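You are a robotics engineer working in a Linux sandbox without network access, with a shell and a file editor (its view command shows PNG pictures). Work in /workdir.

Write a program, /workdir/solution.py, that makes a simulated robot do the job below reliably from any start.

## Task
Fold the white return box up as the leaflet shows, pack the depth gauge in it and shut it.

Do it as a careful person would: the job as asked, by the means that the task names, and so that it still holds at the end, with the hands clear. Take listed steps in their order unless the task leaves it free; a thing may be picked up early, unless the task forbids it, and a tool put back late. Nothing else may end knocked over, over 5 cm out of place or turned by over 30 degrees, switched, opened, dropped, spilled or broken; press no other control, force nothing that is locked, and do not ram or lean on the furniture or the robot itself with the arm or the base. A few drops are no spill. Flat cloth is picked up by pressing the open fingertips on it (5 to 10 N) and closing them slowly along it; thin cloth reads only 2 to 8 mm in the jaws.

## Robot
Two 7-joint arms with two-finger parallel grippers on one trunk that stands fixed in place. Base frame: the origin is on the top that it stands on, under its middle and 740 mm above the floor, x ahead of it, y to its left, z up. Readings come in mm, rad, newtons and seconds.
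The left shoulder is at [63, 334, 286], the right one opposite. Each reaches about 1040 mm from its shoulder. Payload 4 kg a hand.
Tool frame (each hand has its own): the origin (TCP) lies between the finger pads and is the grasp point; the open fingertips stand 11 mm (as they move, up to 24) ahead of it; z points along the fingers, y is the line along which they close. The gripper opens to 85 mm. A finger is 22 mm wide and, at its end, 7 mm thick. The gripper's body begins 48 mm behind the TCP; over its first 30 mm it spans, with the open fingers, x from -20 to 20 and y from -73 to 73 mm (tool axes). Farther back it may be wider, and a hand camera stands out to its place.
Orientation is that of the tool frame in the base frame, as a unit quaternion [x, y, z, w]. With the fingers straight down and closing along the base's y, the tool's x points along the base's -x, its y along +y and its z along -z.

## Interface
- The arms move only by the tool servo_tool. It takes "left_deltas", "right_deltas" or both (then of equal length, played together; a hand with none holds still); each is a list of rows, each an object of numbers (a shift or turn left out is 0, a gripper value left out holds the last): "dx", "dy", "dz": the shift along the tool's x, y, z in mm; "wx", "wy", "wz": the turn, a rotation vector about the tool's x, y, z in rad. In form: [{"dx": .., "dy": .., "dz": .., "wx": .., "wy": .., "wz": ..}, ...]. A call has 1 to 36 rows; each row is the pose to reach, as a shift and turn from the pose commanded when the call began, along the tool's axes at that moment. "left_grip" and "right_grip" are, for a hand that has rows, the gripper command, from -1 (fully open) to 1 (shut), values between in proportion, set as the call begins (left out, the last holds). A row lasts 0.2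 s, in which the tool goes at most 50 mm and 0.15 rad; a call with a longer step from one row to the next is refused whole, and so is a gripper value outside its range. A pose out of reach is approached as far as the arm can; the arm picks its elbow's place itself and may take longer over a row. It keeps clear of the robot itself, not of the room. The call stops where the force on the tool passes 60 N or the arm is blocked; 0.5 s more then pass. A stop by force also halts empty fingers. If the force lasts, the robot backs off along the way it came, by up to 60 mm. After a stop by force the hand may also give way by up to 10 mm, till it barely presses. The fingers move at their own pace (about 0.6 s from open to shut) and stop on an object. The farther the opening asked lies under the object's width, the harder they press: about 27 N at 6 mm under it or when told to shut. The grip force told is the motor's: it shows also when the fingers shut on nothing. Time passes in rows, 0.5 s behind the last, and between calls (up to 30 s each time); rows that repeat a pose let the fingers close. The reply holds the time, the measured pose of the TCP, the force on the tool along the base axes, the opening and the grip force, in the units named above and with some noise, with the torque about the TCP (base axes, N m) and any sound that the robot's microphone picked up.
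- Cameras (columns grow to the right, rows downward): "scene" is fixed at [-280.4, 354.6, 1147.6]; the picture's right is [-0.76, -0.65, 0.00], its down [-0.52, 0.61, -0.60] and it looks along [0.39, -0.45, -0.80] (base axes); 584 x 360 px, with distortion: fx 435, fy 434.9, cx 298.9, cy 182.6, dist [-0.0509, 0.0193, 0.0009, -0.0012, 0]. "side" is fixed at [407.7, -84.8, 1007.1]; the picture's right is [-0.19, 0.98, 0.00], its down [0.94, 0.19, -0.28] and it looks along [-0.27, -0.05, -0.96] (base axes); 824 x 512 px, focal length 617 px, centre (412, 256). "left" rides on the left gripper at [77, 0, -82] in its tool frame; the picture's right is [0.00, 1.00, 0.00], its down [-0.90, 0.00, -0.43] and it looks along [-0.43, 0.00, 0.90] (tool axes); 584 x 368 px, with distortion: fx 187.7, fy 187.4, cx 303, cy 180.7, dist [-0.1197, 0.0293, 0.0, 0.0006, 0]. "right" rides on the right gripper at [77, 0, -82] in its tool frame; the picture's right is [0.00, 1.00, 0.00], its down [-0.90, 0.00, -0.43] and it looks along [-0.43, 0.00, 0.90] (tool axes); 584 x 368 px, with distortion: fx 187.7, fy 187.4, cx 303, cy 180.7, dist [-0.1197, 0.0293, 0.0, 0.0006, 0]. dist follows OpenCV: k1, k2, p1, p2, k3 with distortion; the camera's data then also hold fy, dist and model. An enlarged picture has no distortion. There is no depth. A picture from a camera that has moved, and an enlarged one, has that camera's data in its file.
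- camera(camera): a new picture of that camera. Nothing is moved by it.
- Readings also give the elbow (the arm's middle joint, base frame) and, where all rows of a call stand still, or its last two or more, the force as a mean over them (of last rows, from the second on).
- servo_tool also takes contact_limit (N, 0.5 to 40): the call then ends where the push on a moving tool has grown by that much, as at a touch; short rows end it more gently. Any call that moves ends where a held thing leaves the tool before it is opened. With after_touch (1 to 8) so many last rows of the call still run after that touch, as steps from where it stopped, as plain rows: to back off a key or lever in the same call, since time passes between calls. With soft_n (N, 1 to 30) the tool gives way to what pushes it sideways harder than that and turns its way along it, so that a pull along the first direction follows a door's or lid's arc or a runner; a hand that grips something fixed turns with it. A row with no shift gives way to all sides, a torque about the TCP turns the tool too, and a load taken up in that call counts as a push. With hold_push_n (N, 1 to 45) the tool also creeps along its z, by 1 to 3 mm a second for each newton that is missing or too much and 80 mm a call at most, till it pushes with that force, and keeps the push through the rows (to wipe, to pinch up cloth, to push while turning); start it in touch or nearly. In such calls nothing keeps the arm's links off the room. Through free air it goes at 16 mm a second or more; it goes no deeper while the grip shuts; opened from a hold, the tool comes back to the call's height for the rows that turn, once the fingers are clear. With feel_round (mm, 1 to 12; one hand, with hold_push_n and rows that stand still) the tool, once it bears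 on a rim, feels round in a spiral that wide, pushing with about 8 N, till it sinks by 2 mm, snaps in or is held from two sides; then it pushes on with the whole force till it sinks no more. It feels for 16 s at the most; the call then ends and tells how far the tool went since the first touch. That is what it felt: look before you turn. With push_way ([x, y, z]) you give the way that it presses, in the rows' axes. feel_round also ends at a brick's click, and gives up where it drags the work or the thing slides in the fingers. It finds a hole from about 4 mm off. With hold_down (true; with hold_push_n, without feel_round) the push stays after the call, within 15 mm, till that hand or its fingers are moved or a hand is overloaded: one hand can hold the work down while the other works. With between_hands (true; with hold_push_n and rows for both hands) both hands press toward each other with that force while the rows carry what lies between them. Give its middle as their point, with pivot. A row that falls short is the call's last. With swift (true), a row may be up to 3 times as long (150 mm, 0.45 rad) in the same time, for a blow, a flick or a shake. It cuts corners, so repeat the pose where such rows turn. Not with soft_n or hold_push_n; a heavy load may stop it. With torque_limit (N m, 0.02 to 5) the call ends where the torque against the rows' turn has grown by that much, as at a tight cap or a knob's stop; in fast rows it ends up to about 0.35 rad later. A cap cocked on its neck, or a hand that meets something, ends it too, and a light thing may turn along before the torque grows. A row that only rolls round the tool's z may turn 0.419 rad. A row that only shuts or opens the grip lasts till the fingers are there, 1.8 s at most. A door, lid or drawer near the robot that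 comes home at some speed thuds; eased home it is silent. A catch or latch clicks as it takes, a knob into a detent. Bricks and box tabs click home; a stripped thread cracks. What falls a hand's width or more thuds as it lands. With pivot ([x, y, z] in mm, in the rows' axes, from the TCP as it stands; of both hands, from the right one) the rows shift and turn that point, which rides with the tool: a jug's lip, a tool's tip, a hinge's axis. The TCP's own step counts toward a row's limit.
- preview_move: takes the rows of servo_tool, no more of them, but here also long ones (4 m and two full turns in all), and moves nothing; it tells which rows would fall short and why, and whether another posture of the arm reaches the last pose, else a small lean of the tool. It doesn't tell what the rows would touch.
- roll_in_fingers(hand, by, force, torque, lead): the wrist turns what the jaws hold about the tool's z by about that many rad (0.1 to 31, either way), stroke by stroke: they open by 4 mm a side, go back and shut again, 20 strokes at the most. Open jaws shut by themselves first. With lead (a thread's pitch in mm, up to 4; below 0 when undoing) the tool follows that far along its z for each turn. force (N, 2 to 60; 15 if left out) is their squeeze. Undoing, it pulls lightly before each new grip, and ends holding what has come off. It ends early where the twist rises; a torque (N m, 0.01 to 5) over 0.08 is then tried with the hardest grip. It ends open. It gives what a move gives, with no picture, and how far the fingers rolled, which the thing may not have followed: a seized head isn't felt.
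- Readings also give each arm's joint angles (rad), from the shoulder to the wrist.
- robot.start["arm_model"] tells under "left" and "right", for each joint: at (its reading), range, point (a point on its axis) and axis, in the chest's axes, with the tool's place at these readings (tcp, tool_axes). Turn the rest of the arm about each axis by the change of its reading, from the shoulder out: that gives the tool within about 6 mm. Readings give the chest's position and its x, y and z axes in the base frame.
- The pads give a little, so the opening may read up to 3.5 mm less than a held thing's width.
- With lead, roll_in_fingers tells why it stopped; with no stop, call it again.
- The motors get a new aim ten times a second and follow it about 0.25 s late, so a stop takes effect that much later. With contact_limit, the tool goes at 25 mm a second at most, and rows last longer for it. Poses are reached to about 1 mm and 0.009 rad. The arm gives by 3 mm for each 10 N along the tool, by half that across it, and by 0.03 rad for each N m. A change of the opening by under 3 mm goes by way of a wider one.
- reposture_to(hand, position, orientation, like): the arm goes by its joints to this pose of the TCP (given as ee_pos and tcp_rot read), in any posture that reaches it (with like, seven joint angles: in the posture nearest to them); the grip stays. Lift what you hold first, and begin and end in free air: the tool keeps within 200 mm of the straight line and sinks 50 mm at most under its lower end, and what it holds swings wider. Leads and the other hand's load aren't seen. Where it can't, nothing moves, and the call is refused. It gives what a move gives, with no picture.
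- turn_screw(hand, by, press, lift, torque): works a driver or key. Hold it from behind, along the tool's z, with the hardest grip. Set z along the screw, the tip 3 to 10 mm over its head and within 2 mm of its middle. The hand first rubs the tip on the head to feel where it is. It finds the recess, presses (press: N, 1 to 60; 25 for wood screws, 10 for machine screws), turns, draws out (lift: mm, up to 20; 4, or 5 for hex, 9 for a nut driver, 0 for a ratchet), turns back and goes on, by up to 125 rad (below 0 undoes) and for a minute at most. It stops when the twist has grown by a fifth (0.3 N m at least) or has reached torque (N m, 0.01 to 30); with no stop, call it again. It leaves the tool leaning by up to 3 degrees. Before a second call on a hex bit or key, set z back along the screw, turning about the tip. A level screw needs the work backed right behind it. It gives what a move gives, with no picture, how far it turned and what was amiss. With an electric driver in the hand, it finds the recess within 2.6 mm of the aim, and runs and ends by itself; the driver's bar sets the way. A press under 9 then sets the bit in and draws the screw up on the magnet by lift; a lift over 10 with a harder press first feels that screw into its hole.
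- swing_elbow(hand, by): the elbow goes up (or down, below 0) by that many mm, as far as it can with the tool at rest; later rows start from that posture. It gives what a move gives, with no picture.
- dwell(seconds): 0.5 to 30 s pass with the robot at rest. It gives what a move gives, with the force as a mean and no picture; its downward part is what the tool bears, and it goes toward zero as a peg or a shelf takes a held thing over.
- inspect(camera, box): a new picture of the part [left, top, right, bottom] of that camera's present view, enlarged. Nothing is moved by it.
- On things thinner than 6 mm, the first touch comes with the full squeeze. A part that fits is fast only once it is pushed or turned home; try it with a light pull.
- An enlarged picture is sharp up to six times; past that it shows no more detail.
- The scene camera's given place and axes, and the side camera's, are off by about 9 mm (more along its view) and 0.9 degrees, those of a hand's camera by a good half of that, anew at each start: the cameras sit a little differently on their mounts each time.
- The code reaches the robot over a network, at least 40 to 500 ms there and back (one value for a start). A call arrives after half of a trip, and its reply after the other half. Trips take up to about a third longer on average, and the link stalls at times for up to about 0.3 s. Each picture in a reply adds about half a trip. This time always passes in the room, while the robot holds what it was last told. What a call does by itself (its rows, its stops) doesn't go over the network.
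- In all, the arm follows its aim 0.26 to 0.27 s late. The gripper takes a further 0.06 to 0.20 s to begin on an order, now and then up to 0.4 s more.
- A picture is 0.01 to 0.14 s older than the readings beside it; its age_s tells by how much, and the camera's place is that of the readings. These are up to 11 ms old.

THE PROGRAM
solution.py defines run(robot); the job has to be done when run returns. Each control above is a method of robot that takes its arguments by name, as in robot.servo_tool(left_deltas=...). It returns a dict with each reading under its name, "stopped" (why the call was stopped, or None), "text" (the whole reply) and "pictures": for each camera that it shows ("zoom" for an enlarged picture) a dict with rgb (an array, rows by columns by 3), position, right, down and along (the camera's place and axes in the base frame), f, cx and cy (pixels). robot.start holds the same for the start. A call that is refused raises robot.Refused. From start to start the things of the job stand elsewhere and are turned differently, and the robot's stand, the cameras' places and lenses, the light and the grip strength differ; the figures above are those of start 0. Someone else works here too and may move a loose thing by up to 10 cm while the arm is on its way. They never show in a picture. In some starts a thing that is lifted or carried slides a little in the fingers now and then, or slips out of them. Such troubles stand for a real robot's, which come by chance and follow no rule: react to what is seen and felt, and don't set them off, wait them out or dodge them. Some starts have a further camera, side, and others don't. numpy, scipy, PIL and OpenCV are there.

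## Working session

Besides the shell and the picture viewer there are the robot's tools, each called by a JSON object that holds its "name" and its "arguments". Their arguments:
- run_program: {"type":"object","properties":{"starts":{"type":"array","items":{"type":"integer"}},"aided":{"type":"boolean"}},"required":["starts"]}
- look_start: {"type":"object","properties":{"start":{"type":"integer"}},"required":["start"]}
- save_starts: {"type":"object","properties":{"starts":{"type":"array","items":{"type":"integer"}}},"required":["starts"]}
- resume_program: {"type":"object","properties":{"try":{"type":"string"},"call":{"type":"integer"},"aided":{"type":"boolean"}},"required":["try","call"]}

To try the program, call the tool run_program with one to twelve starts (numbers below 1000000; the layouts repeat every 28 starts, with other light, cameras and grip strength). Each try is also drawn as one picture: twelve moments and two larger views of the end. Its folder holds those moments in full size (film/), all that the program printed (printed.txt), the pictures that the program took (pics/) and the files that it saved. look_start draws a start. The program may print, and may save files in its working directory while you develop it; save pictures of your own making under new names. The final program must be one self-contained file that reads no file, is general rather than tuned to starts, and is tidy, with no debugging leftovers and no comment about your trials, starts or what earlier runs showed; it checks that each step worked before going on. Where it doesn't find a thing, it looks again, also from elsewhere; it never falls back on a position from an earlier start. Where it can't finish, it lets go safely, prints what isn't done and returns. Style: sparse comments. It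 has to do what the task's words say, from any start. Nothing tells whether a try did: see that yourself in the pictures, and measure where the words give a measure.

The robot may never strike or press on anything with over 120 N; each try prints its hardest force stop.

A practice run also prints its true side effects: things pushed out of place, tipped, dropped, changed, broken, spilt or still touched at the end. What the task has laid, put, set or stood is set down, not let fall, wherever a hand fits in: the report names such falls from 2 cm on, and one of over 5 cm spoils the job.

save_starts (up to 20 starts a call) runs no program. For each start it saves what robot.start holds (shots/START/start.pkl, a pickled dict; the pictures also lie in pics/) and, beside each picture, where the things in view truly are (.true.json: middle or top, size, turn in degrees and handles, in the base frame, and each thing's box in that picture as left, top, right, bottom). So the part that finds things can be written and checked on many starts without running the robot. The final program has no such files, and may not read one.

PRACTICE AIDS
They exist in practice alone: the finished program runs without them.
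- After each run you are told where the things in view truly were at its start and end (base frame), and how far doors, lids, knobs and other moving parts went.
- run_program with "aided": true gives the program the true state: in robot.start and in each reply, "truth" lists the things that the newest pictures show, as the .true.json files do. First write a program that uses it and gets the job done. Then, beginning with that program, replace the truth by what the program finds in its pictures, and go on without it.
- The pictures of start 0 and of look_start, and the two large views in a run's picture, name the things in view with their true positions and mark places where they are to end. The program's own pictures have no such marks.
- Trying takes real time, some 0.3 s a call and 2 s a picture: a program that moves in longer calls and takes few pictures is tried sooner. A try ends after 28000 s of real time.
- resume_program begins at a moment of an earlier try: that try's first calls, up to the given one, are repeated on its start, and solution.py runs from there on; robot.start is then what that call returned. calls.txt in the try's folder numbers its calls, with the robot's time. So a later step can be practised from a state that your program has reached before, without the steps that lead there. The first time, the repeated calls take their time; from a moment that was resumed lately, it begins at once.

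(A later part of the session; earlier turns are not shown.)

```bash
cd /workdir; cat src/c_eyes.py
```

```text
# ---------------------------------------------------------------- seeing

class View:
    """One picture of a hand's camera, in colour measures that shadows hardly change."""

    def __init__(self, picture, hand, eyes):
        self.picture, self.hand, self.eyes = picture, hand, eyes
        self.axes = vec(picture['right'], picture['down'], picture['along'])
        rgb = picture['rgb'].astype('f4')
        soft = cv2.GaussianBlur(rgb, (0, 0), 0.8)
        logs = np.log(soft + 3)
        hue = logs[..., 0] - logs[..., 2]
        if hand not in eyes.brown:
            lit = hue[soft.max(2) > 45]
            eyes.brown[hand] = np.median(lit[lit > np.percentile(lit, 96) - 0.12])
        brown = eyes.brown[hand]
        self.hue = hue - brown
        self.light = soft.mean(2)
        self.green = logs[..., 1] - (logs[..., 0] + logs[..., 2]) / 2
        self.pale = (rgb[..., 1] + rgb[..., 2]) / 2 - rgb[..., 0] * (np.exp(-brown) + np.exp(0.06 - brown / 2)) / 2
        self.wood = np.clip((self.hue + 0.3) / 0.1, 0, 1) * (abs(self.green - 0.06) < 0.16)
        self.bare = self.wood * (self.hue > -0.12) * (self.light > 45)
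        self.white = np.clip((-0.28 - self.hue) / 0.1, 0, 1) * np.clip((self.light - 40) / 25, 0, 1)

    def eye(self):
        return vec(*self.picture['position']) + self.eyes.mount[self.hand][:3] @ self.axes

    def project(self, points, mount=None):
        c, m = self.picture, self.eyes.mount[self.hand] if mount is None else mount
        q = ((points - vec(*c['position'])) @ self.axes.T - m[:3]) @ rot(np.radians(m[3:]))
        z = np.maximum(q[..., 2], 1e-3)
        x, y = q[..., 0] / z, q[..., 1] / z
        r2 = np.minimum(x * x + y * y, 6)
        k1, k2, p1, p2, k3 = c.get('dist', [0] * 5)
        k = 1 + k1 * r2 + k2 * r2 ** 2 + k3 * r2 ** 3
        uv = np.stack([c['f'] * (x * k + 2 * p1 * x * y + p2 * (r2 + 2 * x * x)) + c['cx'],
                       c.get('fy', c['f']) * (y * k + 2 * p2 * x * y + p1 * (r2 + 2 * y * y)) + c['cy']], -1)
        return np.where((r2 < 6)[..., None], uv, -1e3)

    def read(self, layer, uv):
        uv = (uv - 0.5).astype('f4')
        return cv2.remap(layer.astype('f4', copy=False), uv[..., 0], uv[..., 1], cv2.INTER_LINEAR)

    def plan(self, layer, grid):
        return self.read(layer, self.project(grid))


def ground(centre, half, cell, z=0.0):
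    x, y = (centre[k] + np.arange(-half[k], half[k] + 1e-6, cell) for k in (0, 1))
    return np.stack(np.broadcast_arrays(x[:, None], y[None, :], z), -1)


def blend(folds, usual, share):
    return {**folds, **{n: min(SQUARE, share * a + (1 - share) * folds.get(n, 0)) for n, a in usual.items()}}


def best_match(layers, patterns, grid, turns):
    """Slide and turn the patterns over the layers; gives (score, x, y, turn) of the best fit."""
    best, mid = (-np.inf,), (len(patterns[0]) - 1) // 2
    layers = [cv2.copyMakeBorder(a.astype('f4'), mid, mid, mid, mid, cv2.BORDER_CONSTANT) for a in layers]
    for turn in turns:
        M = cv2.getRotationMatrix2D((mid, mid), float(turn), 1)
        score = sum(cv2.matchTemplate(a, cv2.warpAffine(p.astype('f4'), M, p.shape), cv2.TM_CCORR)
                    for a, p in zip(layers, patterns))
        at = np.unravel_index(score.argmax(), score.shape)
        best = max(best, (float(score[at]), *grid[at][:2], float(turn)))
    return best


def rim_pattern(mask, width):
    """Weights that sum to one just inside the mask, and to minus one just outside."""
    inside = mask & (ndimage.distance_transform_edt(mask) <= width)
    outside = ~mask & (ndimage.distance_transform_edt(~mask) <= width)
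    return inside / max(inside.sum(), 1) - outside / max(outside.sum(), 1)


class Eyes:
    def __init__(self, arms):
        self.arms, self.card, self.brown = arms, Card(), {}
        self.mount = {h: np.zeros(6) for h in (*HANDS, 'scene')}
        self.certainty = np.diag(np.tile(vec(4, 4, 5, .5, .5, .5), 2) ** -2)

    def look(self, h):
        return View(self.arms.note(self.arms.robot.camera(camera=h))['pictures'][h], h, self)

    def search(self, views, place, folds, half, turns, cell=4):
        """The box's rough place, within half of the given one; gives its score too."""
        frames = self.card.frames(place, folds)
        patch, grid = ground(place, (280, 280), cell), ground(place, (half + 280, half + 280), cell)
        layers = [v.plan(v.white - v.wood, grid) / 2 / len(views) for v in views]
        patterns = [rim_pattern(np.isfinite(self.card.cast(frames, v.eye(), patch)[0]), 14 / cell) for v in views]
        if not any(folds.values()):
            layers, patterns = [np.clip(sum(layers) * len(views), -.5, .5)], patterns[:1]
        score, x, y, turn = best_match(layers, patterns, grid, turns)
        return vec(x, y, wrap(place[2] + turn)), score

    def home_in(self, views, place, folds, half, turns):
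        """Tall parts seem to shift farther than they do, so a long way is gone in steps."""
        for _ in range(4):
            way = self.search(views, place, folds, half, turns)[0] - place
            if norm(way[:2]) < 10:
                return place + way
            place, half, turns = place + way * (.7, .7, 1), 30 + 0.5 * norm(way[:2]), range(-12, 13, 3)
        return place

    def colours(self, views, place, folds):
        """How many pixels within the card's outline show the table, and how many show white."""
        points = self.card.rim_points(self.card.frames(place, folds), slice(None))[0]
        counts = vec(0, 1)
        for v in views:
            uv, mask = v.project(points), np.zeros(v.hue.shape, 'u1')
            for i in range(len(self.card.names)):
                corners = uv[(self.card.owner == i) & (uv[:, 0] > -1e3)]
                if len(corners) > 4:
                    cv2.fillPoly(mask, [corners[::2].astype('i4')], 1)
            mask = cv2.erode(mask, np.ones((3, 3))) > 0
            counts += v.bare[mask].sum(), v.white[mask].sum()
        return counts

    def bare(self, views, place, folds):
        table, white = self.colours(views, place, folds)
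        return table / (table + white)

    def support(self, views, place, folds, hinges=('floor',)):
        """How well the pictures bear out the panels that hang on these hinges."""
        frames = self.card.frames(place, folds)
        among = np.isin(self.card.owner, sum(map(self.card.hanging_on, hinges), []))
        edges = [self.match_rim(v, frames, 3, among)[3:] for v in views]
        return (sum(2 * np.sum(good * (1 - abs(shift) / 5)) - 0.15 * len(good) for shift, good in edges)
                + self.colours(views, place, folds) @ vec(-1, 0.3) / 40)

    def measure(self, views, place, folds, usual):
        """The folds, with those hinges found anew whose usual angles are given."""
        def best(options, hinges):
            return max(options, key=lambda f: self.support(views, place, f, hinges) - sum(abs(f[n] - usual[n]) for n in hinges) / 8)

        folds = best([blend(folds, usual, t) for t in np.arange(0, 1.25, 0.1)], usual)
        for name, a in usual.items():
            folds = best([{**folds, name: b} for b in np.r_[folds[name], min(-5, a - 15):min(SQUARE, a + 26):5]], [name])
        return folds

    def locate(self, views, place, folds, usual, half, turns):
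        """The best fit near the place; the hinges in usual may have been bent since, most likely to those angles."""
        def fitted(p, f):
            loose = {name: 5 for name in (*usual, 'front', 'back', 'lid', 'left side', 'right side') if abs(f.get(name, 0)) > 5}
            fit = self.refine(views, p, f, loose)
            return self.support(views, fit.place, fit.folds) - sum(abs(fit.folds.get(n, 0) - usual[n]) for n in usual) / 8, fit

        fits, best = [], lambda options: max(options, key=lambda option: option[0])[1]
        for share in (1, 0, .25, .55) if usual else (0,):
            guess = blend(folds, usual, share)
            found = self.home_in(views, place, guess, half, turns)
            new = [fitted(p, guess) for p in [place, found][:1 + (norm(wrap(found - place)) > 5)]]
            if usual:
                new.append(fitted(best(new).place, self.measure(views, best(new).place, folds, usual)))
            fits += new
            if best(fits).share > 0.5:
                break
        return best(fits)

    def match_rim(self, view, frames, span, among=True):
        """For the rim points in view: their indices, pixels, normals, and the shift to the edge seen there."""
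        card, eye = self.card, view.eye()
        points, ways = card.rim_points(frames, slice(None))
        across = unit(np.cross(ways, points - eye))
        uv = view.project(points)
        normal = unit(view.project(points + ways * .5) - uv)[:, ::-1] * vec(1, -1)
        rate = np.sum((view.project(points + across * .1) - uv) * normal, 1) * 10
        size = vec(*view.pale.shape[::-1])
        pick = np.flatnonzero(((uv > 8) & (uv < size - 8)).all(1) & (abs(rate) > 0.1) & among)
        fan = lambda pixels: points[pick, None] + (across[pick] / rate[pick, None])[:, None] * pixels[:, None]
        depth, white = card.cast(frames, eye, fan(vec(-.2, .2)))
        pick = pick[(white[:, 0] != white[:, 1]) & (depth.min(1) > 0.985)]
        if not len(pick):
            return pick, uv[pick], normal[pick], np.zeros(0), np.zeros(0, bool)
        fine = card.cast(frames, eye, fan(np.arange(-6.125, 6.2, .25)))[1]
        model = ndimage.gaussian_filter1d((fine[:, 1:] + fine[:, :-1]) / 2, 3.2, axis=1)[:, 8:-8:2]
        model -= model.mean(1, keepdims=True)
        power = np.maximum(np.sum(model ** 2, 1), 1e-6)[:, None]
        lines = uv[pick, None] + normal[pick, None] * np.arange(-4 - span, 4.1 + span, .5)[:, None]
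        pale, hue = (np.lib.stride_tricks.sliding_window_view(view.read(a, lines), 17, 1) for a in (view.pale, view.hue))
        gain = np.einsum('nsk,nk->ns', pale, model) / power
        likeness = gain * np.sqrt(power / (17 * pale.var(2) + 17 * 2 ** 2))
        likeness[(np.einsum('nsk,nk->ns', hue, model) / power > -0.22) | (gain < 10)] = 0
        rows, k = np.arange(len(pick)), np.clip(likeness.argmax(1), 1, likeness.shape[1] - 2)
        a, b, c = (likeness[rows, k + d] for d in (-1, 0, 1))
        shift = (k + np.clip((a - c) / np.minimum(2 * (a - 2 * b + c), -1e-6), -.5, .5)) / 2 - span
        return pick, uv[pick], normal[pick], shift, (b > 0.85) & (b >= a) & (b >= c) & (np.minimum(a, c) > 0)

    def refine(self, views, place, folds, loose=None, learn=False):
        """Fit the box's place, the loose hinges {name: spread} and the cameras' mounts to the edges seen."""
        loose, card, before = loose or {}, self.card, dict(self.mount)
        x0 = np.r_[self.mount['left'], self.mount['right'], place, [folds.get(n, 0) for n in loose]]
        prior = np.diag(np.r_[np.zeros(12), vec(30, 30, 10, *loose.values()) ** -2])
        prior[:12, :12] = self.certainty
        frames_of = lambda x: card.frames(x[12:15], {**folds, **dict(zip(loose, x[15:]))})
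        mount_of = lambda x, v: x[:6] if v.hand == 'left' else x[6:12]
        x = x0.copy()
        for span in (8, 5, 3, 2, 2):
            self.mount = dict(before, left=x[:6], right=x[6:12])
            found = [self.match_rim(v, frames_of(x), span) for v in views]
            trials = [x] + list(x + 0.01 * np.eye(len(x)))
            frames = [frames_of(y) if k == 0 or k > 12 else None for k, y in enumerate(trials)]
            J, r = [], []
            for v, (pick, _, normal, shift, good) in zip(views, found):
                along = np.array([np.sum(v.project(card.rim_points(f or frames[0], pick[good])[0], mount_of(y, v)) * normal[good], 1)
                                  for y, f in zip(trials, frames)])
                J.append((along[1:] - along[0]).T / 0.01)
                r.append(shift[good])
            J, r, dx = np.concatenate(J), np.concatenate(r), np.zeros(len(x))
            for width in span * vec(1, .6, .4, .25):
                w = 1 / (1 + ((r - J @ dx) / width) ** 2) ** 2
                information = J.T * w @ J + prior
                dx = np.linalg.solve(information, J.T * w @ r + prior @ (x0 - x))
            x = x + dx
            x[15:] = np.minimum(x[15:], SQUARE)
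        close = np.sum(abs(r - J @ dx) < 1)
        fit = Fit(x[12:15], {**folds, **dict(zip(loose, x[15:]))}, close / max(1, sum(len(f[0]) for f in found)), close,
                  np.sqrt(np.diag(np.linalg.inv(information)))[12:])
        self.mount = before
        if learn and fit.share > 0.3:
            self.mount = dict(before, left=x[:6], right=x[6:12])
            self.certainty = np.linalg.inv(np.linalg.inv(information)[:12, :12])
        return fit


class Fit:
    def __init__(self, place, folds, share, count, spread):
        self.place, self.folds, self.share, self.count, self.spread = place, folds, share, count, spread


def find_gauge(views, centre, half, cell, turns):
    """Match the gauge's top (dark frame, pale display, green button); gives its place and a score."""
    x, y, _ = np.moveaxis(ground((0, 0), (66, 66), cell), -1, 0)
    mean = lambda mask: mask / mask.sum()
    body, button = (abs(x) < 46) & (abs(y) < 26), (abs(x - 31) < 11) & (abs(y + 10) < 7)
    display = (abs(x + 10) < 26) & (abs(y) < 17)
    frame = body & ~display & (x < 18)
    patterns = [(mean(display) - mean(frame)) / 3, 2 * (mean(button) - mean(frame)), -rim_pattern(body, 10 / cell) / 3]
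    grid = ground(centre, (half, half), cell, GAUGE[2])
    found = []
    for v in views:
        layers = np.log(np.clip(v.light, 25, None)), np.clip(v.green, 0.1, 0.4), v.wood
        seen = v.plan(np.ones_like(v.wood), grid) > 0.99
        found.append(best_match([seen * v.plan(a - a.mean(), grid) for a in layers], patterns, grid, turns))
    score, *place = max(found)
    return vec(*place), score


class Table:
    """The table's top as a rectangle, with the things on it that are not part of the job."""
    CELL, HALF, TALL = 10, 1100, 280

    def __init__(self, views, covered, feet):
        grid = ground((0, 0), (self.HALF, self.HALF), self.CELL)
        xy = grid[..., :2]
        free = np.max([v.plan(v.wood, grid) for v in views], 0) > 0.5
        known = norm(xy[..., None, :] - feet).min(-1) < FOOT + 15
        known[self.cells(covered)] = True
        free |= ndimage.binary_dilation(known, iterations=2)
        parts, _ = ndimage.label(ndimage.binary_opening(free, iterations=3))
        top = xy[parts == np.bincount(parts[parts > 0]).argmax()]
        top = top + np.random.default_rng(0).uniform(-.5, .5, top.shape) * self.CELL
        bins = np.arange(-1.5 * self.HALF, 1.5 * self.HALF, self.CELL)
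        counts = lambda turn: np.array([np.histogram(a, bins)[0] for a in (top @ rot_z(turn)[:2, :2]).T])
        turn = max(np.arange(0, 90, 0.5), key=lambda t: np.sum((counts(t)[:, 2:] - counts(t)[:, :-2]) ** 2.0))
        low, high = np.array([bins[np.flatnonzero(c > 0.2 * c.max())[[0, -1]] + (0, 1)] for c in counts(turn)]).T
        axes = rot_z(turn)[:2, :2].T
        self.normals, self.limits = np.r_[-axes, axes], np.r_[-low, high]
        inside = self.limits - xy @ self.normals.T
        things = ndimage.binary_opening((inside.min(-1) > 0) & ~free, np.ones((5, 5)))
        distance, nearest = ndimage.distance_transform_edt(~things, return_indices=True)
        self.distance = (distance - 0.5) * self.CELL
        # A wall may stand close behind the side that the things are on.
        long_sides = np.tile(high - low == min(high - low), 2)
        crowd = np.sum(inside[things & (norm(xy - vec(200, 0)) < 700)] < 250, 0)
        rear = np.argmax(crowd * long_sides)
        self.overhang = np.where(np.arange(4) == rear, 50, np.where(long_sides, 600, 100))
        # The leaflet leans back from its front edge.
        parts, count = ndimage.label(things)
        fronts = np.r_[0, ndimage.maximum(inside[..., rear], parts, np.arange(count) + 1)]
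        self.depth = fronts[parts[tuple(nearest)]] - inside[..., rear] + 15

    def cells(self, points):
        index = np.round((points[..., :2] + self.HALF) / self.CELL).astype(int).clip(0, 2 * self.HALF // self.CELL)
        return index[..., 0], index[..., 1]

    def inside(self, points):
        return (self.limits - points[..., :2] @ self.normals.T).min(-1)

    def clearance(self, points):
        cells, z = self.cells(points), points[..., 2]
        beside = np.maximum(self.distance[cells], np.maximum(z - self.TALL, 0.42 * z - 0.91 * self.depth[cells]))
        return np.minimum(beside, (self.limits + self.overhang - points[..., :2] @ self.normals.T).min(-1))
```

```bash
cd /workdir; cat src/d_plan.py
```

```text
# ---------------------------------------------------------------- planning

HOVER, GRASP_Z, CARRY_Z, OVER_WALL_Z = 215, 22, 34, 71


def walls(folds):
    """The points of standing walls that a hand can pinch, with the hand's heading."""
    sides = [(84 * sx, 0, 90) for sx, side in SIDES.items() if folds.get(f'{side} side', 0) > 65]
    return [(x, -58, 0) for x in (0, -35, 35) if folds.get('front', 0) > 75] + sides


def handles(folds):
    """Poses that slide the box, by a wall or else by pressing on a panel, and the least radius that they can turn it on."""
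    panels = (0, 0, 0, 150), (0, 0, 90, 150), (0, 157, 0, 140), (0, 157, 90, 140), (101, 0, 0, 60), (-101, 0, 0, 60), (0, -126, 90, 80), (0, 229, 90, 60)
    return ([(finger((x, y, 14), heading + k), 0) for x, y, heading in walls(folds) for k in (0, 180)] or
            [(tip_at((x, y, CARD), tool(heading + k), (0, 0, finger_reach(85))), radius) for x, y, heading, radius in panels for k in (0, 180)])


def gauge_pose(place, z, lean):
    """The hand on the gauge at (x, y, heading), leaning along its length."""
    return vec(*place[:2], z + abs(lean) / 7), rot_z(place[2]) @ tool(0, (lean, 0))


def penalty(room):
    return np.clip(15 - room, 0, None) / 2 + 4 * np.clip(-room, 0, 20)


def nearest(grid, place):
    offset = grid - place
    return np.unravel_index((norm(offset[..., :2]) + 2 * abs(wrap(offset[..., 2]))).argmin(), grid.shape[:3])


def distances(toll, start):
    """What it costs to get from the start to each cell of a grid over x, y and turn."""
    far, strides = np.full(toll.shape, np.inf), norm(ground((0, 0), (1, 1), 1)[:, :, None] + np.outer((-1, 0, 1), (0, 0, 1)))
    far[start] = 0
    for _ in range(max(toll.shape) + 15):
        around = np.pad(np.pad(far, ((0, 0), (0, 0), (1, 1)), 'wrap'), ((1, 1), (1, 1), (0, 0)), 'edge')
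        far = np.minimum(far, ndimage.grey_erosion(around, structure=-strides)[1:-1, 1:-1, 1:-1] + toll)
    return far


def course(grid, far, goal):
    cells = [goal]
    while True:
        near = [(i, j, k % far.shape[2]) for i, j, k in np.array(cells[0]) + list(itertools.product((0, -1, 1), repeat=3))
                if 0 <= i < far.shape[0] and 0 <= j < far.shape[1]]
        at = min(near, key=lambda n: far[n])
        if not 0 < far[at] < far[cells[0]]:
            return np.array([grid[n] for n in cells])
        cells.insert(0, at)


class Stance:
    """One way to do a step: poses in the box frame that the working and the holding hand must reach."""

    def __init__(self, work, hold, way=None):
        self.work, self.hold, self.way = work, hold, way


class Planner:
    """Chooses where the box lies for each step, how it gets there, and how the hands travel."""
    AMPLE = 30

    def __init__(self, arms, card, table):
        self.arms, self.card, self.table, self.tolls = arms, card, table, {}
        self.grid = np.stack(np.meshgrid(np.arange(80., 661, 20), np.arange(-560., 561, 20), np.arange(0., 360, 10),
                                         indexing='ij'), -1)

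    def room(self, h, pose):
        centres, radii = self.arms.balls(h, *pose)
        return np.minimum(self.arms.ease(h, *pose, centres, radii), (self.table.clearance(centres[..., :12, :]) - radii[:12]).min(-1))

    def work_room(self, h, pose):
        """The room, or less where the hand has fallen short before."""
        hand = self.arms.balls(h, *pose)[0][..., :9, :2]
        return np.min([self.room(h, pose)] + [norm(hand - spot).max(-1) - 25 for spot in self.arms.barred[h]], 0)

    def box_room(self, places, folds):
        borne = place_points(places, vec((70, -50, 0), (-70, -50, 0), (50, 90, 0), (-50, 90, 0)))
        room = np.minimum(self.table.inside(borne).min(-1), self.AMPLE)
        live = room > -20
        points = place_points(places[live], self.card.outline(vec(0, 0, 0), folds))
        feet = norm(points[..., None, :2] - self.arms.feet).min(-1) - FOOT - 3
        feet = np.where(points[..., 2] > 2 * CARD, feet, np.maximum(feet + 15, 15 + feet / 10))
        room[live] = np.minimum(room[live], np.minimum(feet, self.table.clearance(points) - 5).min(-1))
        return room

    def step_room(self, places, step, least=-40):
        """The best margin that the step has at each place, and the index of the choice that gives it."""
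        base = np.minimum(self.box_room(places, step.before), self.box_room(places, step.after))
        base = np.minimum(base, self.table.inside(place_points(places, step.borne)).min(-1))
        if step.sequel:
            base = np.minimum(base, self.step_room(places, step.sequel, least)[0])
        best, choice = np.full(len(places), float(least)), np.zeros(len(places), int)
        for index, (h, stance) in enumerate(step.choices):
            room, g = base - 0.3 * index, OTHER[h]
            tests = [{g: p} for p in stance.hold] + [{h: p} for p in stance.work]
            tests += [{k: above(p[0], HOVER)} for k, p in ((h, stance.work), (g, stance.hold)) if p]
            tests += [{h: a, g: b} for a, b in zip(stance.work, stance.hold + stance.hold[-1:] * len(stance.work))]
            tests += [{h: above(stance.work[0], HOVER), g: above(b, z)} for b in stance.hold[:1] for z in (0, HOVER)]
            for test in tests:
                live = room > best
                poses = {k: place_pose(places[live], p) for k, p in test.items()}
                margin = self.arms.apart(poses, skip=8) if len(poses) == 2 else self.work_room(*poses.popitem())
                room[live] = np.minimum(room[live], margin)
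            choice[room > best] = index
            best = np.maximum(best, room)
        return best, choice

    def handle_room(self, h, places, handle, radius):
        pose = place_pose(places, handle)
        room = np.minimum(self.work_room(h, pose), self.room(h, place_pose(places, above(handle, HOVER))) + 5)
        return np.minimum(room, self.table.inside(pose[0]) - 55) if radius else room

    def toll(self, folds):
        """How awkward it is to slide the box through each place of the grid."""
        key = (*(folds.get(n, 0) > 30 for n in ('left front ear', 'flap', 'back')), *walls(folds))
        if key not in self.tolls:
            room = self.box_room(self.grid, folds)
            places, reach = self.grid[room > -20], np.full(np.sum(room > -20), -60.)
            for (handle, radius), h in itertools.product(handles(folds), HANDS):
                live = reach < 15
                reach[live] = np.maximum(reach[live], self.handle_room(h, places[live], handle, radius))
            room[room > -20] = np.minimum(room[room > -20], reach)
            self.tolls[key] = penalty(room)
        return self.tolls[key]

    def goal(self, place, steps):
        """The grid's index of a place that suits the first step, and as many of the next as may be."""
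        toll = self.toll(steps[0].before)
        far = distances(toll, nearest(self.grid, place))
        cells = np.random.default_rng(0).permutation(np.flatnonzero(toll < 7))
        for count in (4000, 30000):
            cells_tried = cells[:count]
            places = self.grid.reshape(-1, 3)[cells_tried]
            room = self.step_room(places, steps[0], -15)[0]
            if np.sum(room > 18) >= 10:
                break
        worth = 3 * np.minimum(room, 18) + 0.3 * room - 0.4 * far.flat[cells_tried]
        for step in steps[1:]:
            live = room > 8
            room[live] = np.minimum(room[live], self.step_room(places[live], step, 8)[0])
            worth += 8 * np.clip((room - 8) / 12, 0, 1)
        return np.unravel_index(cells_tried[worth.argmax()], far.shape)

    def box_course(self, place, folds, goal):
        return course(self.grid, distances(self.toll(folds), nearest(self.grid, place)), goal)

    def hop(self, place, folds, places):
        """The longest straight slide along the places that one hand can make: hand, handle and line."""
        options = []
        for k, goal in enumerate(places):
            change = vec(*(goal - place)[:2], wrap(goal[2] - place[2]))
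            line = place + np.linspace(0, 1, 16)[:, None] * change
            if k and (norm(change[:2]) > 230 or abs(change[2]) > 130):
                break
            loss = min(self.box_room(np.r_[[place], places[:k + 1]], folds).min(), 10) - self.box_room(line, folds).min()
            for (handle, radius), h in itertools.product(handles(folds), HANDS):
                room = self.handle_room(h, line, handle, radius).min()
                slip = radius * np.radians(abs(change[2])) - norm(np.diff(place_pose(line, handle)[0], axis=0)).sum()
                options.append((k + 2 * min(room, 5) + min(room, 40) / 50 - 2 * max(0, loss - 4) - max(0, slip) / 4, h, handle, line))
        return max(options, key=lambda o: o[0])[1:]

    def grasps(self, h, gauge, rim):
        """The ways to take the gauge, as (room, flip, lean)."""
        for flip, lean in itertools.product((0, 180), (0, 15, -15, 30, -30)):
            poses = stacked([gauge_pose(gauge + (0, 0, flip), z, lean) for z in (GRASP_Z, HOVER)])
            yield min(self.work_room(h, poses).min(), self.off_card(h, poses, rim)), flip, lean

    def off_card(self, h, poses, rim):
        centres, radii = self.arms.balls(h, *poses)
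        return (norm(centres[:, 1:7, None] - rim) - radii[1:7, None]).min()

    def takers(self, gauge, rim):
        room = {h: max(self.grasps(h, gauge, rim))[0] for h in HANDS}
        return [h for h in HANDS if room[h] >= min(10, max(room.values()))]

    def carry(self, gauge, rim, ends):
        """A low way for the gauge to the best of the ends (x, y, heading): the hand, its lean, and (x, y, heading, z) along it."""
        spots, options = ground((250, 0), (500, 800), 20, CARRY_Z)[:, :, None], []
        gap = lambda points, others: norm(points[..., None, :2] - others[:, :2]).min(-1, initial=1e3)
        free = np.minimum(gap(spots, rim[rim[:, 2] > 47]) - 100, gap(spots, self.arms.feet) - FOOT - 60)
        near_wall = lambda points: gap(points, rim[rim[:, 2] > 8]) < 80
        risk = 4 * (self.table.inside(spots) < 25) + near_wall(spots)
        for h in HANDS:
            S, grasps = self.arms.shoulder[h], list(self.grasps(h, gauge, rim))
            far = distances(risk + penalty(np.minimum(free, self.room(h, (spots, rot_z(bearing(spots - S)) @ tool(0))))), nearest(spots, gauge))
            for rank, end in enumerate(ends):
                cell = nearest(spots, end)
                track = np.r_[[gauge], course(spots, far, cell)[:-1], [end]]
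                heights = np.where(near_wall(track), OVER_WALL_Z, CARRY_Z)
                for room, flip, lean in sorted(grasps, key=lambda g: abs(g[2]) / 4 - min(g[0], 25))[:5]:
                    headings = vec(gauge[2] + flip, end[2])
                    rolls = wrap(headings - bearing(track[[0, -1]] - S))
                    track[:, 2] = bearing(track - S) + np.interp(range(len(track)), (0, max(1, len(track) - 6)), rolls)
                    poses = stacked([gauge_pose(p, z, lean) for p, z in zip(track, heights)] + [gauge_pose(end, HOVER, lean)])
                    room = min(25, room, self.work_room(h, poses).min(), self.off_card(h, poses, rim) + 10)
                    cost = far[cell] / 6 + abs(rolls[1] - rolls[0]) / 60 + rank / 10 + abs(lean) / 5
                    options.append((room + min(room, 0) - cost, h, lean, np.c_[track, heights]))
        return max(options, key=lambda o: o[0])[1:]

    def parking(self, gauge, places):
        """Places for the gauge well away from these places of the box."""
        spots = ground((250, 0), (350, 700), 50, GRASP_Z).reshape(-1, 3)
        room = np.min([norm(spots[:, None, :2] - places[:, :2]).min(1) - 330, self.table.inside(spots) - 50,
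                       self.table.clearance(spots) - 110, norm(spots[:, None, :2] - self.arms.feet).min(1) - FOOT - 110], 0)
        reach = np.max([self.room(h, (spots, rot_z(bearing(spots - S)) @ tool(0))) for h, S in self.arms.shoulder.items()], 0)
        room = np.minimum(np.minimum(room, 3 * reach), 40)
        spots = sorted(spots[room > room.max() - 20], key=lambda spot: norm(spot[:2] - gauge[:2]))
        return [vec(*spot[:2], heading) for spot in spots[::1 + len(spots) // 12] for heading in (-90, 0, 90)]

    def aside(self, h, others):
        """A pose for the hand, clear of the other hand's poses."""
        S, options = self.arms.shoulder[h], []
        for r, a, z in itertools.product((320, 420), range(-105, 106, 15), (HOVER + 30, 360)):
            pose = vec(*(S[:2] + r * vec(*cs(a))), z), tool(a)
            room = min(2 * self.room(h, pose), self.arms.apart({h: (pose[0][None], pose[1][None]), OTHER[h]: others}).min(), 70)
            options.append((room - 0.03 * norm(pose[0] - self.arms.aim[h][0]), pose))
        return max(options, key=lambda o: o[0])[1]

    def routes(self, goals, then):
        """Moves that bring the hands to their goals; then holds poses that one of them takes afterwards."""
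        def route(h, start, goal, height):
            start = above(start, height)
            arcs = [[start, *self.arms.swing(h, start, above(goal, height), 14, bulge), goal] for bulge in (0, 60, -60, 120)]
            return max(arcs, key=lambda arc: min(self.room(h, stacked(arc[2:-2])).min(), 10))

        plans = [[goals]] + [[{h: goals[h]}, {g: goals[g]}] for h, g in itertools.permutations(goals, 2)]
        for h, g in ((h, OTHER[h]) for h in goals):
            swept = stacked(route(h, self.arms.aim[h], goals[h], HOVER) + then.get(h, []))
            plans.append([{g: self.aside(g, swept)}, {h: goals[h]}] + [{g: goals[g]} for _ in {g} & set(goals)])
        options = []
        for plan, height in itertools.product(plans, (HOVER, 280, 345)):
            now, legs, room = dict(self.arms.aim), [], 25
            for leg in plan:
                legs.append({h: route(h, now[h], goal, height) for h, goal in leg.items()})
                poses = {h: stacked(legs[-1].get(h, [now[h]])) for h in HANDS}
                room = min(room, self.arms.apart(poses).min(), *(self.room(h, poses[h]).min() + 10 for h in leg))
                now.update(leg)
            for h, later in then.items():
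                room = min(room, self.arms.apart({h: stacked(later), OTHER[h]: stacked([now[OTHER[h]]])}).min())
            options.append((room - len(plan) - height / 100, legs))
        return max(options, key=lambda o: o[0])[1]
```

```bash
cd /workdir; cat src/e_steps.py
```

```text
# ---------------------------------------------------------------- the steps

class Step:
    """leaves: {hinge: (usual, least)}, the angles at which the step leaves the hinges that it bends."""
    force = 32
    opening = 0
    sequel = None  # a step that has to follow without the box being moved
    movable = True

    def __init__(self, name, leaves, stances, borne=()):
        self.name, self.leaves = name, leaves
        self.usual = {hinge: usual for hinge, (usual, _) in leaves.items()}
        self.choices = list(itertools.product(HANDS, stances))
        self.borne = vec(*[(x, y, 0) for x, y in ((0, 0), *borne)])
        self.before = self.after = {}

    def adapt(self, job):
        pass

    def done(self, job):
        return all(job.angle(hinge) >= least for hinge, (_, least) in self.leaves.items())


def holds(point, heading, lean, sways=(0, 15, -15)):
    """Poses that press on the point, leaning away toward heading and swaying to its left."""
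    c, s = cs(heading)
    return [[finger(point, heading, (lean * c - k * s, lean * s + k * c))] for k in sways]


class Fold(Step):
    """A closed finger prises a panel up by its free edge and bends it past upright, as card springs back."""

    def __init__(self, name, leaves, hinge, heading, length, bend, holders, borne=(), gap=6, lift=28):
        self.panel, self.hinge, self.heading = next(iter(leaves)), vec(*hinge), heading
        self.length, self.bend, self.start, self.lift = length, bend, length + gap, lift
        work = [self.pose(self.start, 0), self.bent(bend)]
        super().__init__(name, leaves, [Stance(work, hold) for hold in holders], borne)

    def pose(self, out, z):
        return finger((*(self.hinge + vec(*cs(self.heading)) * (out + 11)), z), self.heading)

    def bent(self, angle):
        (c, s), L, lap = cs(angle), self.length, 0.19 * self.length
        if angle <= 90:
            return self.pose(L * c - 5 * min(1, 2 - angle / 45), 0.5 + L * s - lap)
        return self.pose((L - lap) * c + 1.5 * s - 1.5, 0.5 + (L - lap) * s - 1.5 * c)

    def prise(self, job, h):
        """Push against the edge and rise, so that friction takes the edge along."""
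        L = self.length
        push = lambda: job.push(h)[:2] @ cs(self.heading)
        for preload in (16, 19, 22):
            out = L - 5
            job.go(h, [self.pose(self.start, -.3), self.pose(out, -.3)], step=3, hold=2)
            for _ in range(3):
                if push() < preload - 2:
                    out -= (preload - push()) * 0.5
                    job.go(h, [self.pose(out, -.3)], step=3, hold=2)
            job.go(h, [self.pose(out - L * (1 - cs(t)[0]), L * cs(t)[1]) for t in range(0, self.lift + 1, 4)], hold=3)
            lifted = push() > 4
            job.go(h, [self.pose(self.start, L * cs(self.lift)[1] - 3), self.pose(self.start, .5)], step=8)
            if lifted:
                return
        raise Setback('the edge did not come up')

    def act(self, job, h, way):
        job.lower(h, self.pose(self.start, 6))
        if job.angle(self.panel) < 15:
            self.prise(job, h)
        arc = [self.bent(t) for t in np.linspace(11, self.bend, self.bend // 7)]
        job.go(h, [self.pose(self.start, .5), self.pose(self.length + 1, .5)] + arc, step=5, hold=6)
        job.go(h, arc[:5:-2] + [self.pose(self.start, self.length / 2)], step=10)


class CreaseTop(Fold):
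    """Of the two close creases the nearer one gives, if the finger rises a little ahead of the edge."""

    def __init__(self, holders):
        super().__init__('crease of the top', {'top': (73, 55)}, (0, -TOP_Y), -90, INNER_END - TOP_Y, 148, holders,
                         [(-40, -100), (40, -100)], lift=32)

    def bent(self, angle):
        return raised(super().bent(angle), np.interp(angle, (15, 40, 70, 100), (0, 9, 9, 0)))


class Ears(Step):
    """A finger sweeps both ears of one side round, well past square."""

    def __init__(self, sx):
        self.sx, self.ears = sx, {sy: f'{SIDES[sx]} {end} ear' for sy, end in ((-1, 'front'), (1, 'back'))}
        work = [self.pose(sy, turn) for turn in (-50, 40, 140) for sy in self.ears]
        super().__init__(f'{SIDES[sx]} ears', {ear: (82, 75) for ear in self.ears.values()},
                         [Stance(work, hold) for hold in holds((-45 * sx, 0, CARD), 90 + 90 * sx, 26)])

    def pose(self, sy, turn, z=7, off=14.3):
        c, s = cs(turn)
        return finger((self.sx * (82 - 32 * s + off * c), sy * (EAR_Y + 32 * c + off * s), z), 90 - 90 * self.sx)

    def act(self, job, h, way):
        for sy, ear in self.ears.items():
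            if job.angle(ear) < self.leaves[ear][1]:
                job.lower(h, self.pose(sy, -50, off=17))
                job.go(h, [self.pose(sy, t) for t in np.linspace(-40, 152, 14)], hold=8)
                job.go(h, [self.pose(sy, t) for t in np.linspace(137, 55, 6)] + [self.pose(sy, 55, 60)])


class RollIn(Step):
    """The outer finger stands the front wall up; the inner one rolls the top over and pinches the tabs home."""
    opening = 85

    def __init__(self, holders):
        super().__init__('inner wall', {'front': (89, 80), 'top': (82, 0), 'inner': (96, 0)}, [
            Stance([self.pose(way, -100, 25, 85, 30), self.pose(way, -63, 36, 60, 42), self.low(way, 11, 18)], hold, way)
            for way in (0, 180) for hold in holders])
        self.shut = False

    def pose(self, heading, y, z, opening, lean):
        c, s = cs(lean)
        return tip_at((0, y + c * opening / 2, z + s * opening / 2), tool(heading, (0, -lean)), (0, 0, finger_reach(opening)))

    def low(self, heading, z, opening):
        """Leaning inward, a pinch lifts the tabs over the floor instead of wedging them into it."""
        return self.pose(heading, -63 - 0.14 * (41 - z), z, opening, -8)

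    def act(self, job, h, way):
        pose = lambda *where: self.pose(way, *where)
        job.lower(h, pose(-100, 22, 85, 30))
        job.go(h, [pose(-85, 26, 85, 30), pose(-65, 35, 85, 30), pose(-65, 35, 85, 44)], step=6, hold=2)
        for opening in (70, 56, 44, 34):
            job.go(h, [pose(-65, 35, opening, 44)], opening, hold=1)
        job.go(h, [pose(-65, 35, 34, 15), pose(-65, 34, 34, 0), self.low(way, 31, 34)], step=3, turn=.06, hold=2)
        job.go(h, [self.low(way, 10, 31)], 31, step=3, hold=2)
        job.arms.heard = ''
        for x in (0, -35, 35):
            along = lambda p: (p[0] + vec(x, 0, 0), p[1])
            if x:
                job.go(h, [along(pose(-74, 14, 60, -4))], step=10, hold=1)
                job.go(h, [along(self.low(way, 10, 31))], 31, hold=3)
            job.go(h, [along(self.low(way, 11, 18))], 0, hold=6)
            job.go(h, [along(pose(-63, 12, 12, 6))], turn=.04, hold=3)
            job.go(h, [along(pose(-64, 7, 11, -3))], step=2, turn=.04, hold=3)
            self.shut = job.arms.gap(h) < 15
            job.go(h, [along(pose(-74, 14, 60, -4))], 60, hold=3)
            if job.arms.heard.count('click') != 1:
                break
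        job.go(h, [pose(-74, 50, 60, 0), pose(-100, 80, 60, 10)], step=12)

    def done(self, job):
        """Only the locked tabs keep the front wall upright, and with it the sides and their ears."""
        locked = self.shut and super().done(job)
        if locked:
            job.folds.update(self.usual, **{f'{side} {part}': 89 for side in HANDS for part in ('side', 'front ear')})
        return locked


def lid_point(x, along, inside, back, lid):
    """A point that rides on the lid: so far along it from its hinge, and so far to its inner side."""
    (c, s), (cb, sb) = cs(back + lid), cs(back)
    return vec(x, HALF_Y + BACK * cb + along * c - inside * s, CARD / 2 + BACK * sb + along * s + inside * c)


def behind_lid(x, angle, opening=0, gap=0):
    """The fingers behind the lid's far edge, where that stands at the angle above the back wall's hinge."""
    (c, s), far = cs(angle), FLAP_Y - HALF_Y + CARD / 2
    return tip_at((x, HALF_Y + far * c + gap, far * s - 23.5), tool(90), (-11, 0, finger_reach(opening)))


def lid_rise(job):
    edge = lid_point(0, FLAP_Y - LID_Y, 0, job.angle('back'), job.angle('lid'))
    return bearing(edge[1:] - (HALF_Y, 0))


class LiftLid(Step):
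    """The lid is lifted by a wing, which bends the back wall's hinge."""
    force = 25
    opening = 40

    def __init__(self):
        super().__init__('lid off the table', {'back': (23, 13), 'lid': (0, -90)}, [
            Stance([self.pose(sx, 0), self.pose(sx, 60)], hold, sx) for sx in SIDES for hold in holds((0, -15, CARD), -90, 24, (-15 * sx, 0))],
            [(0, 130)])

    def pose(self, sx, angle):
        c, s = cs(angle)
        return finger((sx * 78, HALF_Y + 88.5 * c - 10.5 * s, 1.5 + 88.5 * s + 10.5 * c), 90, (0, 35 - angle))

    def act(self, job, h, sx):
        job.lower(h, self.pose(sx, 0))
        job.go(h, [self.pose(sx, 0)], 0, hold=3)
        job.go(h, [self.pose(sx, t) for t in range(5, 61, 5)], hold=8)
        job.go(h, [self.pose(sx, t) for t in range(55, 29, -5)], hold=1)
        job.go(h, [self.pose(sx, 30)], 40, hold=2)


class RaiseBack(Step):
    """A finger pushes the lid from behind till the back wall stands and the lid tips forward."""
    force = 13

    def __init__(self, holders):
        work = [behind_lid(0, 25, gap=15), behind_lid(0, 60), self.pose(35)]
        super().__init__('back wall', {'back': (46, 36), 'lid': (14, -10)}, [Stance(work, hold) for hold in holders])

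    def pose(self, lid):
        return tip_at(lid_point(0, 84, -1.5, 90, lid), tool(90), (-11, 0, 24))

    def act(self, job, h, way):
        rise = lid_rise(job)
        job.lower(h, behind_lid(0, rise, gap=15))
        job.go(h, [behind_lid(0, t) for t in np.linspace(rise, 90, 16)], step=10)
        job.go(h, [self.pose(t) for t in (10, 20, 30, 35)], step=6, hold=6)
        job.go(h, [self.pose(10), behind_lid(0, 80), behind_lid(0, 65), behind_lid(0, 50, gap=10)], step=12)


class Pack(Step):
    """The gauge is carried low to the box, over the wall, and set down on its floor."""
    force = 0

    def __init__(self):
        super().__init__('depth gauge', {}, [Stance([gauge_pose((0, -5, way), GRASP_Z, 0)], []) for way in (0, 180)])
        self.either = self.choices

    def adapt(self, job):
        takers = job.planner.takers(job.gauge, job.rim())
        self.choices = [choice for choice in self.either if choice[0] in takers]

    def act(self, job, h, way):
        job.carry_gauge([vec(*place_points(job.place, vec((0, -5, 0)))[0, :2], job.place[2] + turn) for turn in (0, 180)], boxed=True)

    def done(self, job):
        if not job.spot_gauge(job.views, 180):
            job.seek_gauge()
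        x, y, _ = box_pose(job.place, (job.gauge, np.eye(3)))[0]
        job.packed = abs(x) < 45 and abs(y) < 35
        return job.packed


class TuckWings(Step):
    """The left wing, creased square, goes in by itself; the hand that lowers the lid tucks the right one."""
    force = 20
    opening = 85

    def __init__(self, holders):
        work = [behind_lid(40, 55, 85, 10), self.block(34, 27, 102), self.block(58, 27, 76), self.block(68, -3, 88)]
        super().__init__('wings', {'back': (86, 72), 'lid': (54, 38), 'right wing': (85, 0)}, [Stance(work, hold) for hold in holders])

    def block(self, lid, depth, x):
        """Open fingers, one on the lid's back and one that deep beside its edge at x."""
        low = lid_point(x, 80, depth - 1.5, 88, lid)
        high = lid_point(x - np.sqrt(85 ** 2 - depth ** 2), 80, -1.5, 88, lid)
        y = unit(low - high)
        z = unit(y * y[2] - vec(0, 0, 1))
        return tip_at((low + high) / 2, np.stack([np.cross(y, z), y, z], 1), (-11, 0, finger_reach(85)))

    def act(self, job, h, way):
        rise = lid_rise(job)
        job.lower(h, behind_lid(40, rise - 3, 85, 10))
        job.go(h, [behind_lid(40, t, 85) for t in np.linspace(rise, 90, 8)], step=10)
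        job.go(h, [self.block(25, 0, 104), self.block(32, 0, 104)], step=6, hold=2)
        job.go(h, [self.block(32, 27, 104)], step=5, hold=1)
        job.go(h, [self.block(32, 27, 76)], step=3, hold=2)
        for lids in ((40, 46), (52, 58)):
            job.go(h, [self.block(t, 27, 76) for t in lids], step=4, hold=2)
            if job.push(h)[2] > 12:
                raise Setback('a wing stands on the wall')
        job.go(h, [self.block(58, 27, 88), self.block(58, -3, 88)], step=4, hold=1)
        job.go(h, [self.block(64, -3, 88), self.block(68, -3, 88)], step=4, hold=3)
        job.go(h, [self.block(50, -8, 88)], step=4, hold=1)

    def done(self, job):
        """A wing left outside the wall would stand at its crease's own angle."""
        seen = lambda angle: job.eyes.support(job.views, job.place, {**job.folds, 'right wing': angle}, ['right wing'])
        tucked = super().done(job) and seen(60) < seen(85) + 3
        if tucked:
            job.folds.update({f'{side} {part}': 87 for side in HANDS for part in ('wing', 'back ear')})
        return tucked


class TuckFlap(Step):
    """One finger bends the flap in and stands on the front wall to guide it; the other presses the lid home."""
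    force = 0

    def __init__(self):
        stances = []
        for sway in (0, 15, -15):
            R = tool(-90, (sway, -20))
            stances.append(Stance([self.on_lid(87, tilt) for tilt in (40, 12, -4)],
                                  [self.on_flap(R, 87, 23, 70, 14), self.guide(R, -46, 46)], R))
        super().__init__('flap and lid', {'back': (90, 83), 'lid': (91, 78), 'flap': (88, 0)}, stances)
        self.presses = 0

    def on_lid(self, back, tilt):
        return tip_at(lid_point(0, 58, -1.5, back, 180 - back - tilt), tool(90, (0, 30)), (11, 0, 24))

    def guide(self, R, y, z):
        return tip_at((0, y, z), R, (-11, 0, 24))

    def on_flap(self, R, back, tilt, bend, gap=0):
        """The finger's corner on the flap's outer face, and above the wall, with the lid at that tilt from level."""
        hinge, (c, s) = lid_point(0, FLAP_Y - LID_Y, 0, back, 180 - back - tilt), cs(bend - tilt)
        return self.guide(R, *(hinge + min(23, (hinge[2] - 51) / s) * vec(0, -c, -s) + (1.5 + gap) * vec(0, -s, c))[1:])

    def tilt(self, job):
        return 180 - job.angle('back') - job.angle('lid')

    def tuck(self, job, h, R):
        g, back, bend, tilt = OTHER[h], job.angle('back'), min(job.angle('flap'), 70), min(self.tilt(job), 23)
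        job.go(h, [self.on_lid(back, t) for t in (tilt + 7, tilt)], step=4, hold=2)
        job.lower(g, self.on_flap(R, back, tilt, bend, 14))
        job.folds['lid'] = 180 - back - tilt
        job.glance()
        job.go(g, [self.on_flap(R, job.angle('back'), tilt, b) for b in np.linspace(bend, 95, 4)] + [self.guide(R, -45, 53)], step=3, hold=2)
        job.go(g, [self.guide(R, -45, 43)], step=3, hold=2)
        job.go(h, [self.on_lid(88, t) for t in np.linspace(tilt, 11, 4)], step=2, hold=3)
        job.go(g, [self.guide(R, -47, 50), self.guide(R, -60, 56), self.guide(R, -95, 75)], step=6, hold=2)

    def act(self, job, h, R):
        job.lower(h, self.on_lid(job.angle('back'), self.tilt(job) + 10))
        if self.tilt(job) > 9:
            self.tuck(job, h, R)
        job.go(h, [self.on_lid(89, 7)], step=2, hold=2)
        if job.push(h)[2] > 9:
            raise Setback('the flap stands on the wall')
        job.go(h, [self.on_lid(91, 0)], step=2, hold=3)
        job.go(h, [self.on_lid(91, -5)], step=2, hold=10)
        job.go(h, [self.on_lid(91, 10)], step=3)
        self.presses += 1

    def done(self, job):
        return super().done(job) and self.tilt(job) < (-90, 4, 9)[min(self.presses, 2)]


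def chain(steps, folds):
    for step in steps:
        step.before = folds
        step.after = folds = {**folds, **step.usual}


def leaflet():
    """The steps in their order; the top, wings and flap are creased while they still lie flat."""
    front_holds, wall_holds = holds((0, 42, CARD), 90, 24), holds((0, -65, 41), -90, 28, (0, 20, -20))
    steps = [Fold(f'{side} side', {f'{side} side': (82, 70), f'{side} front ear': (-25, -90), f'{side} back ear': (-25, -90)},
                  (sx * HALF_X, 0), 90 - 90 * sx, WALL, 166, holds((-45 * sx, 0, CARD), 90 + 90 * sx, 24)) for sx, side in SIDES.items()]
    steps += [Ears(-1), Ears(1),
              CreaseTop(front_holds),
              Fold('front wall', {'front': (44, 34), 'top': (66, 0)}, (0, -HALF_Y), -90, WALL + 1.5, 85, front_holds, gap=24),
              RollIn(holds((0, 42, CARD), 90, 28))]
    steps += [Fold(f'crease of the {side} wing', {f'{side} wing': angles}, (sx * WING_X, 150), 90 - 90 * sx, WING, bend,
                   holds((-42 * sx, 150, CARD), 90 + 90 * sx, 20), [(-60, 190), (60, 190), (-60, 110), (60, 110)])
              for (sx, side), angles, bend in zip(SIDES.items(), ((91, 82), (58, 42)), (172, 116))]
    steps += [Fold('crease of the flap', {'flap': (68, 56)}, (0, FLAP_Y), 90, 31, 130, holds((0, 128, CARD), -90, 30),
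                   [(-40, 205), (40, 205)]),
              LiftLid(), RaiseBack(wall_holds), Pack(), TuckWings(wall_holds), TuckFlap()]
    steps[-2].sequel, steps[-1].movable = steps[-1], False
    chain(steps, {})
    return steps
```

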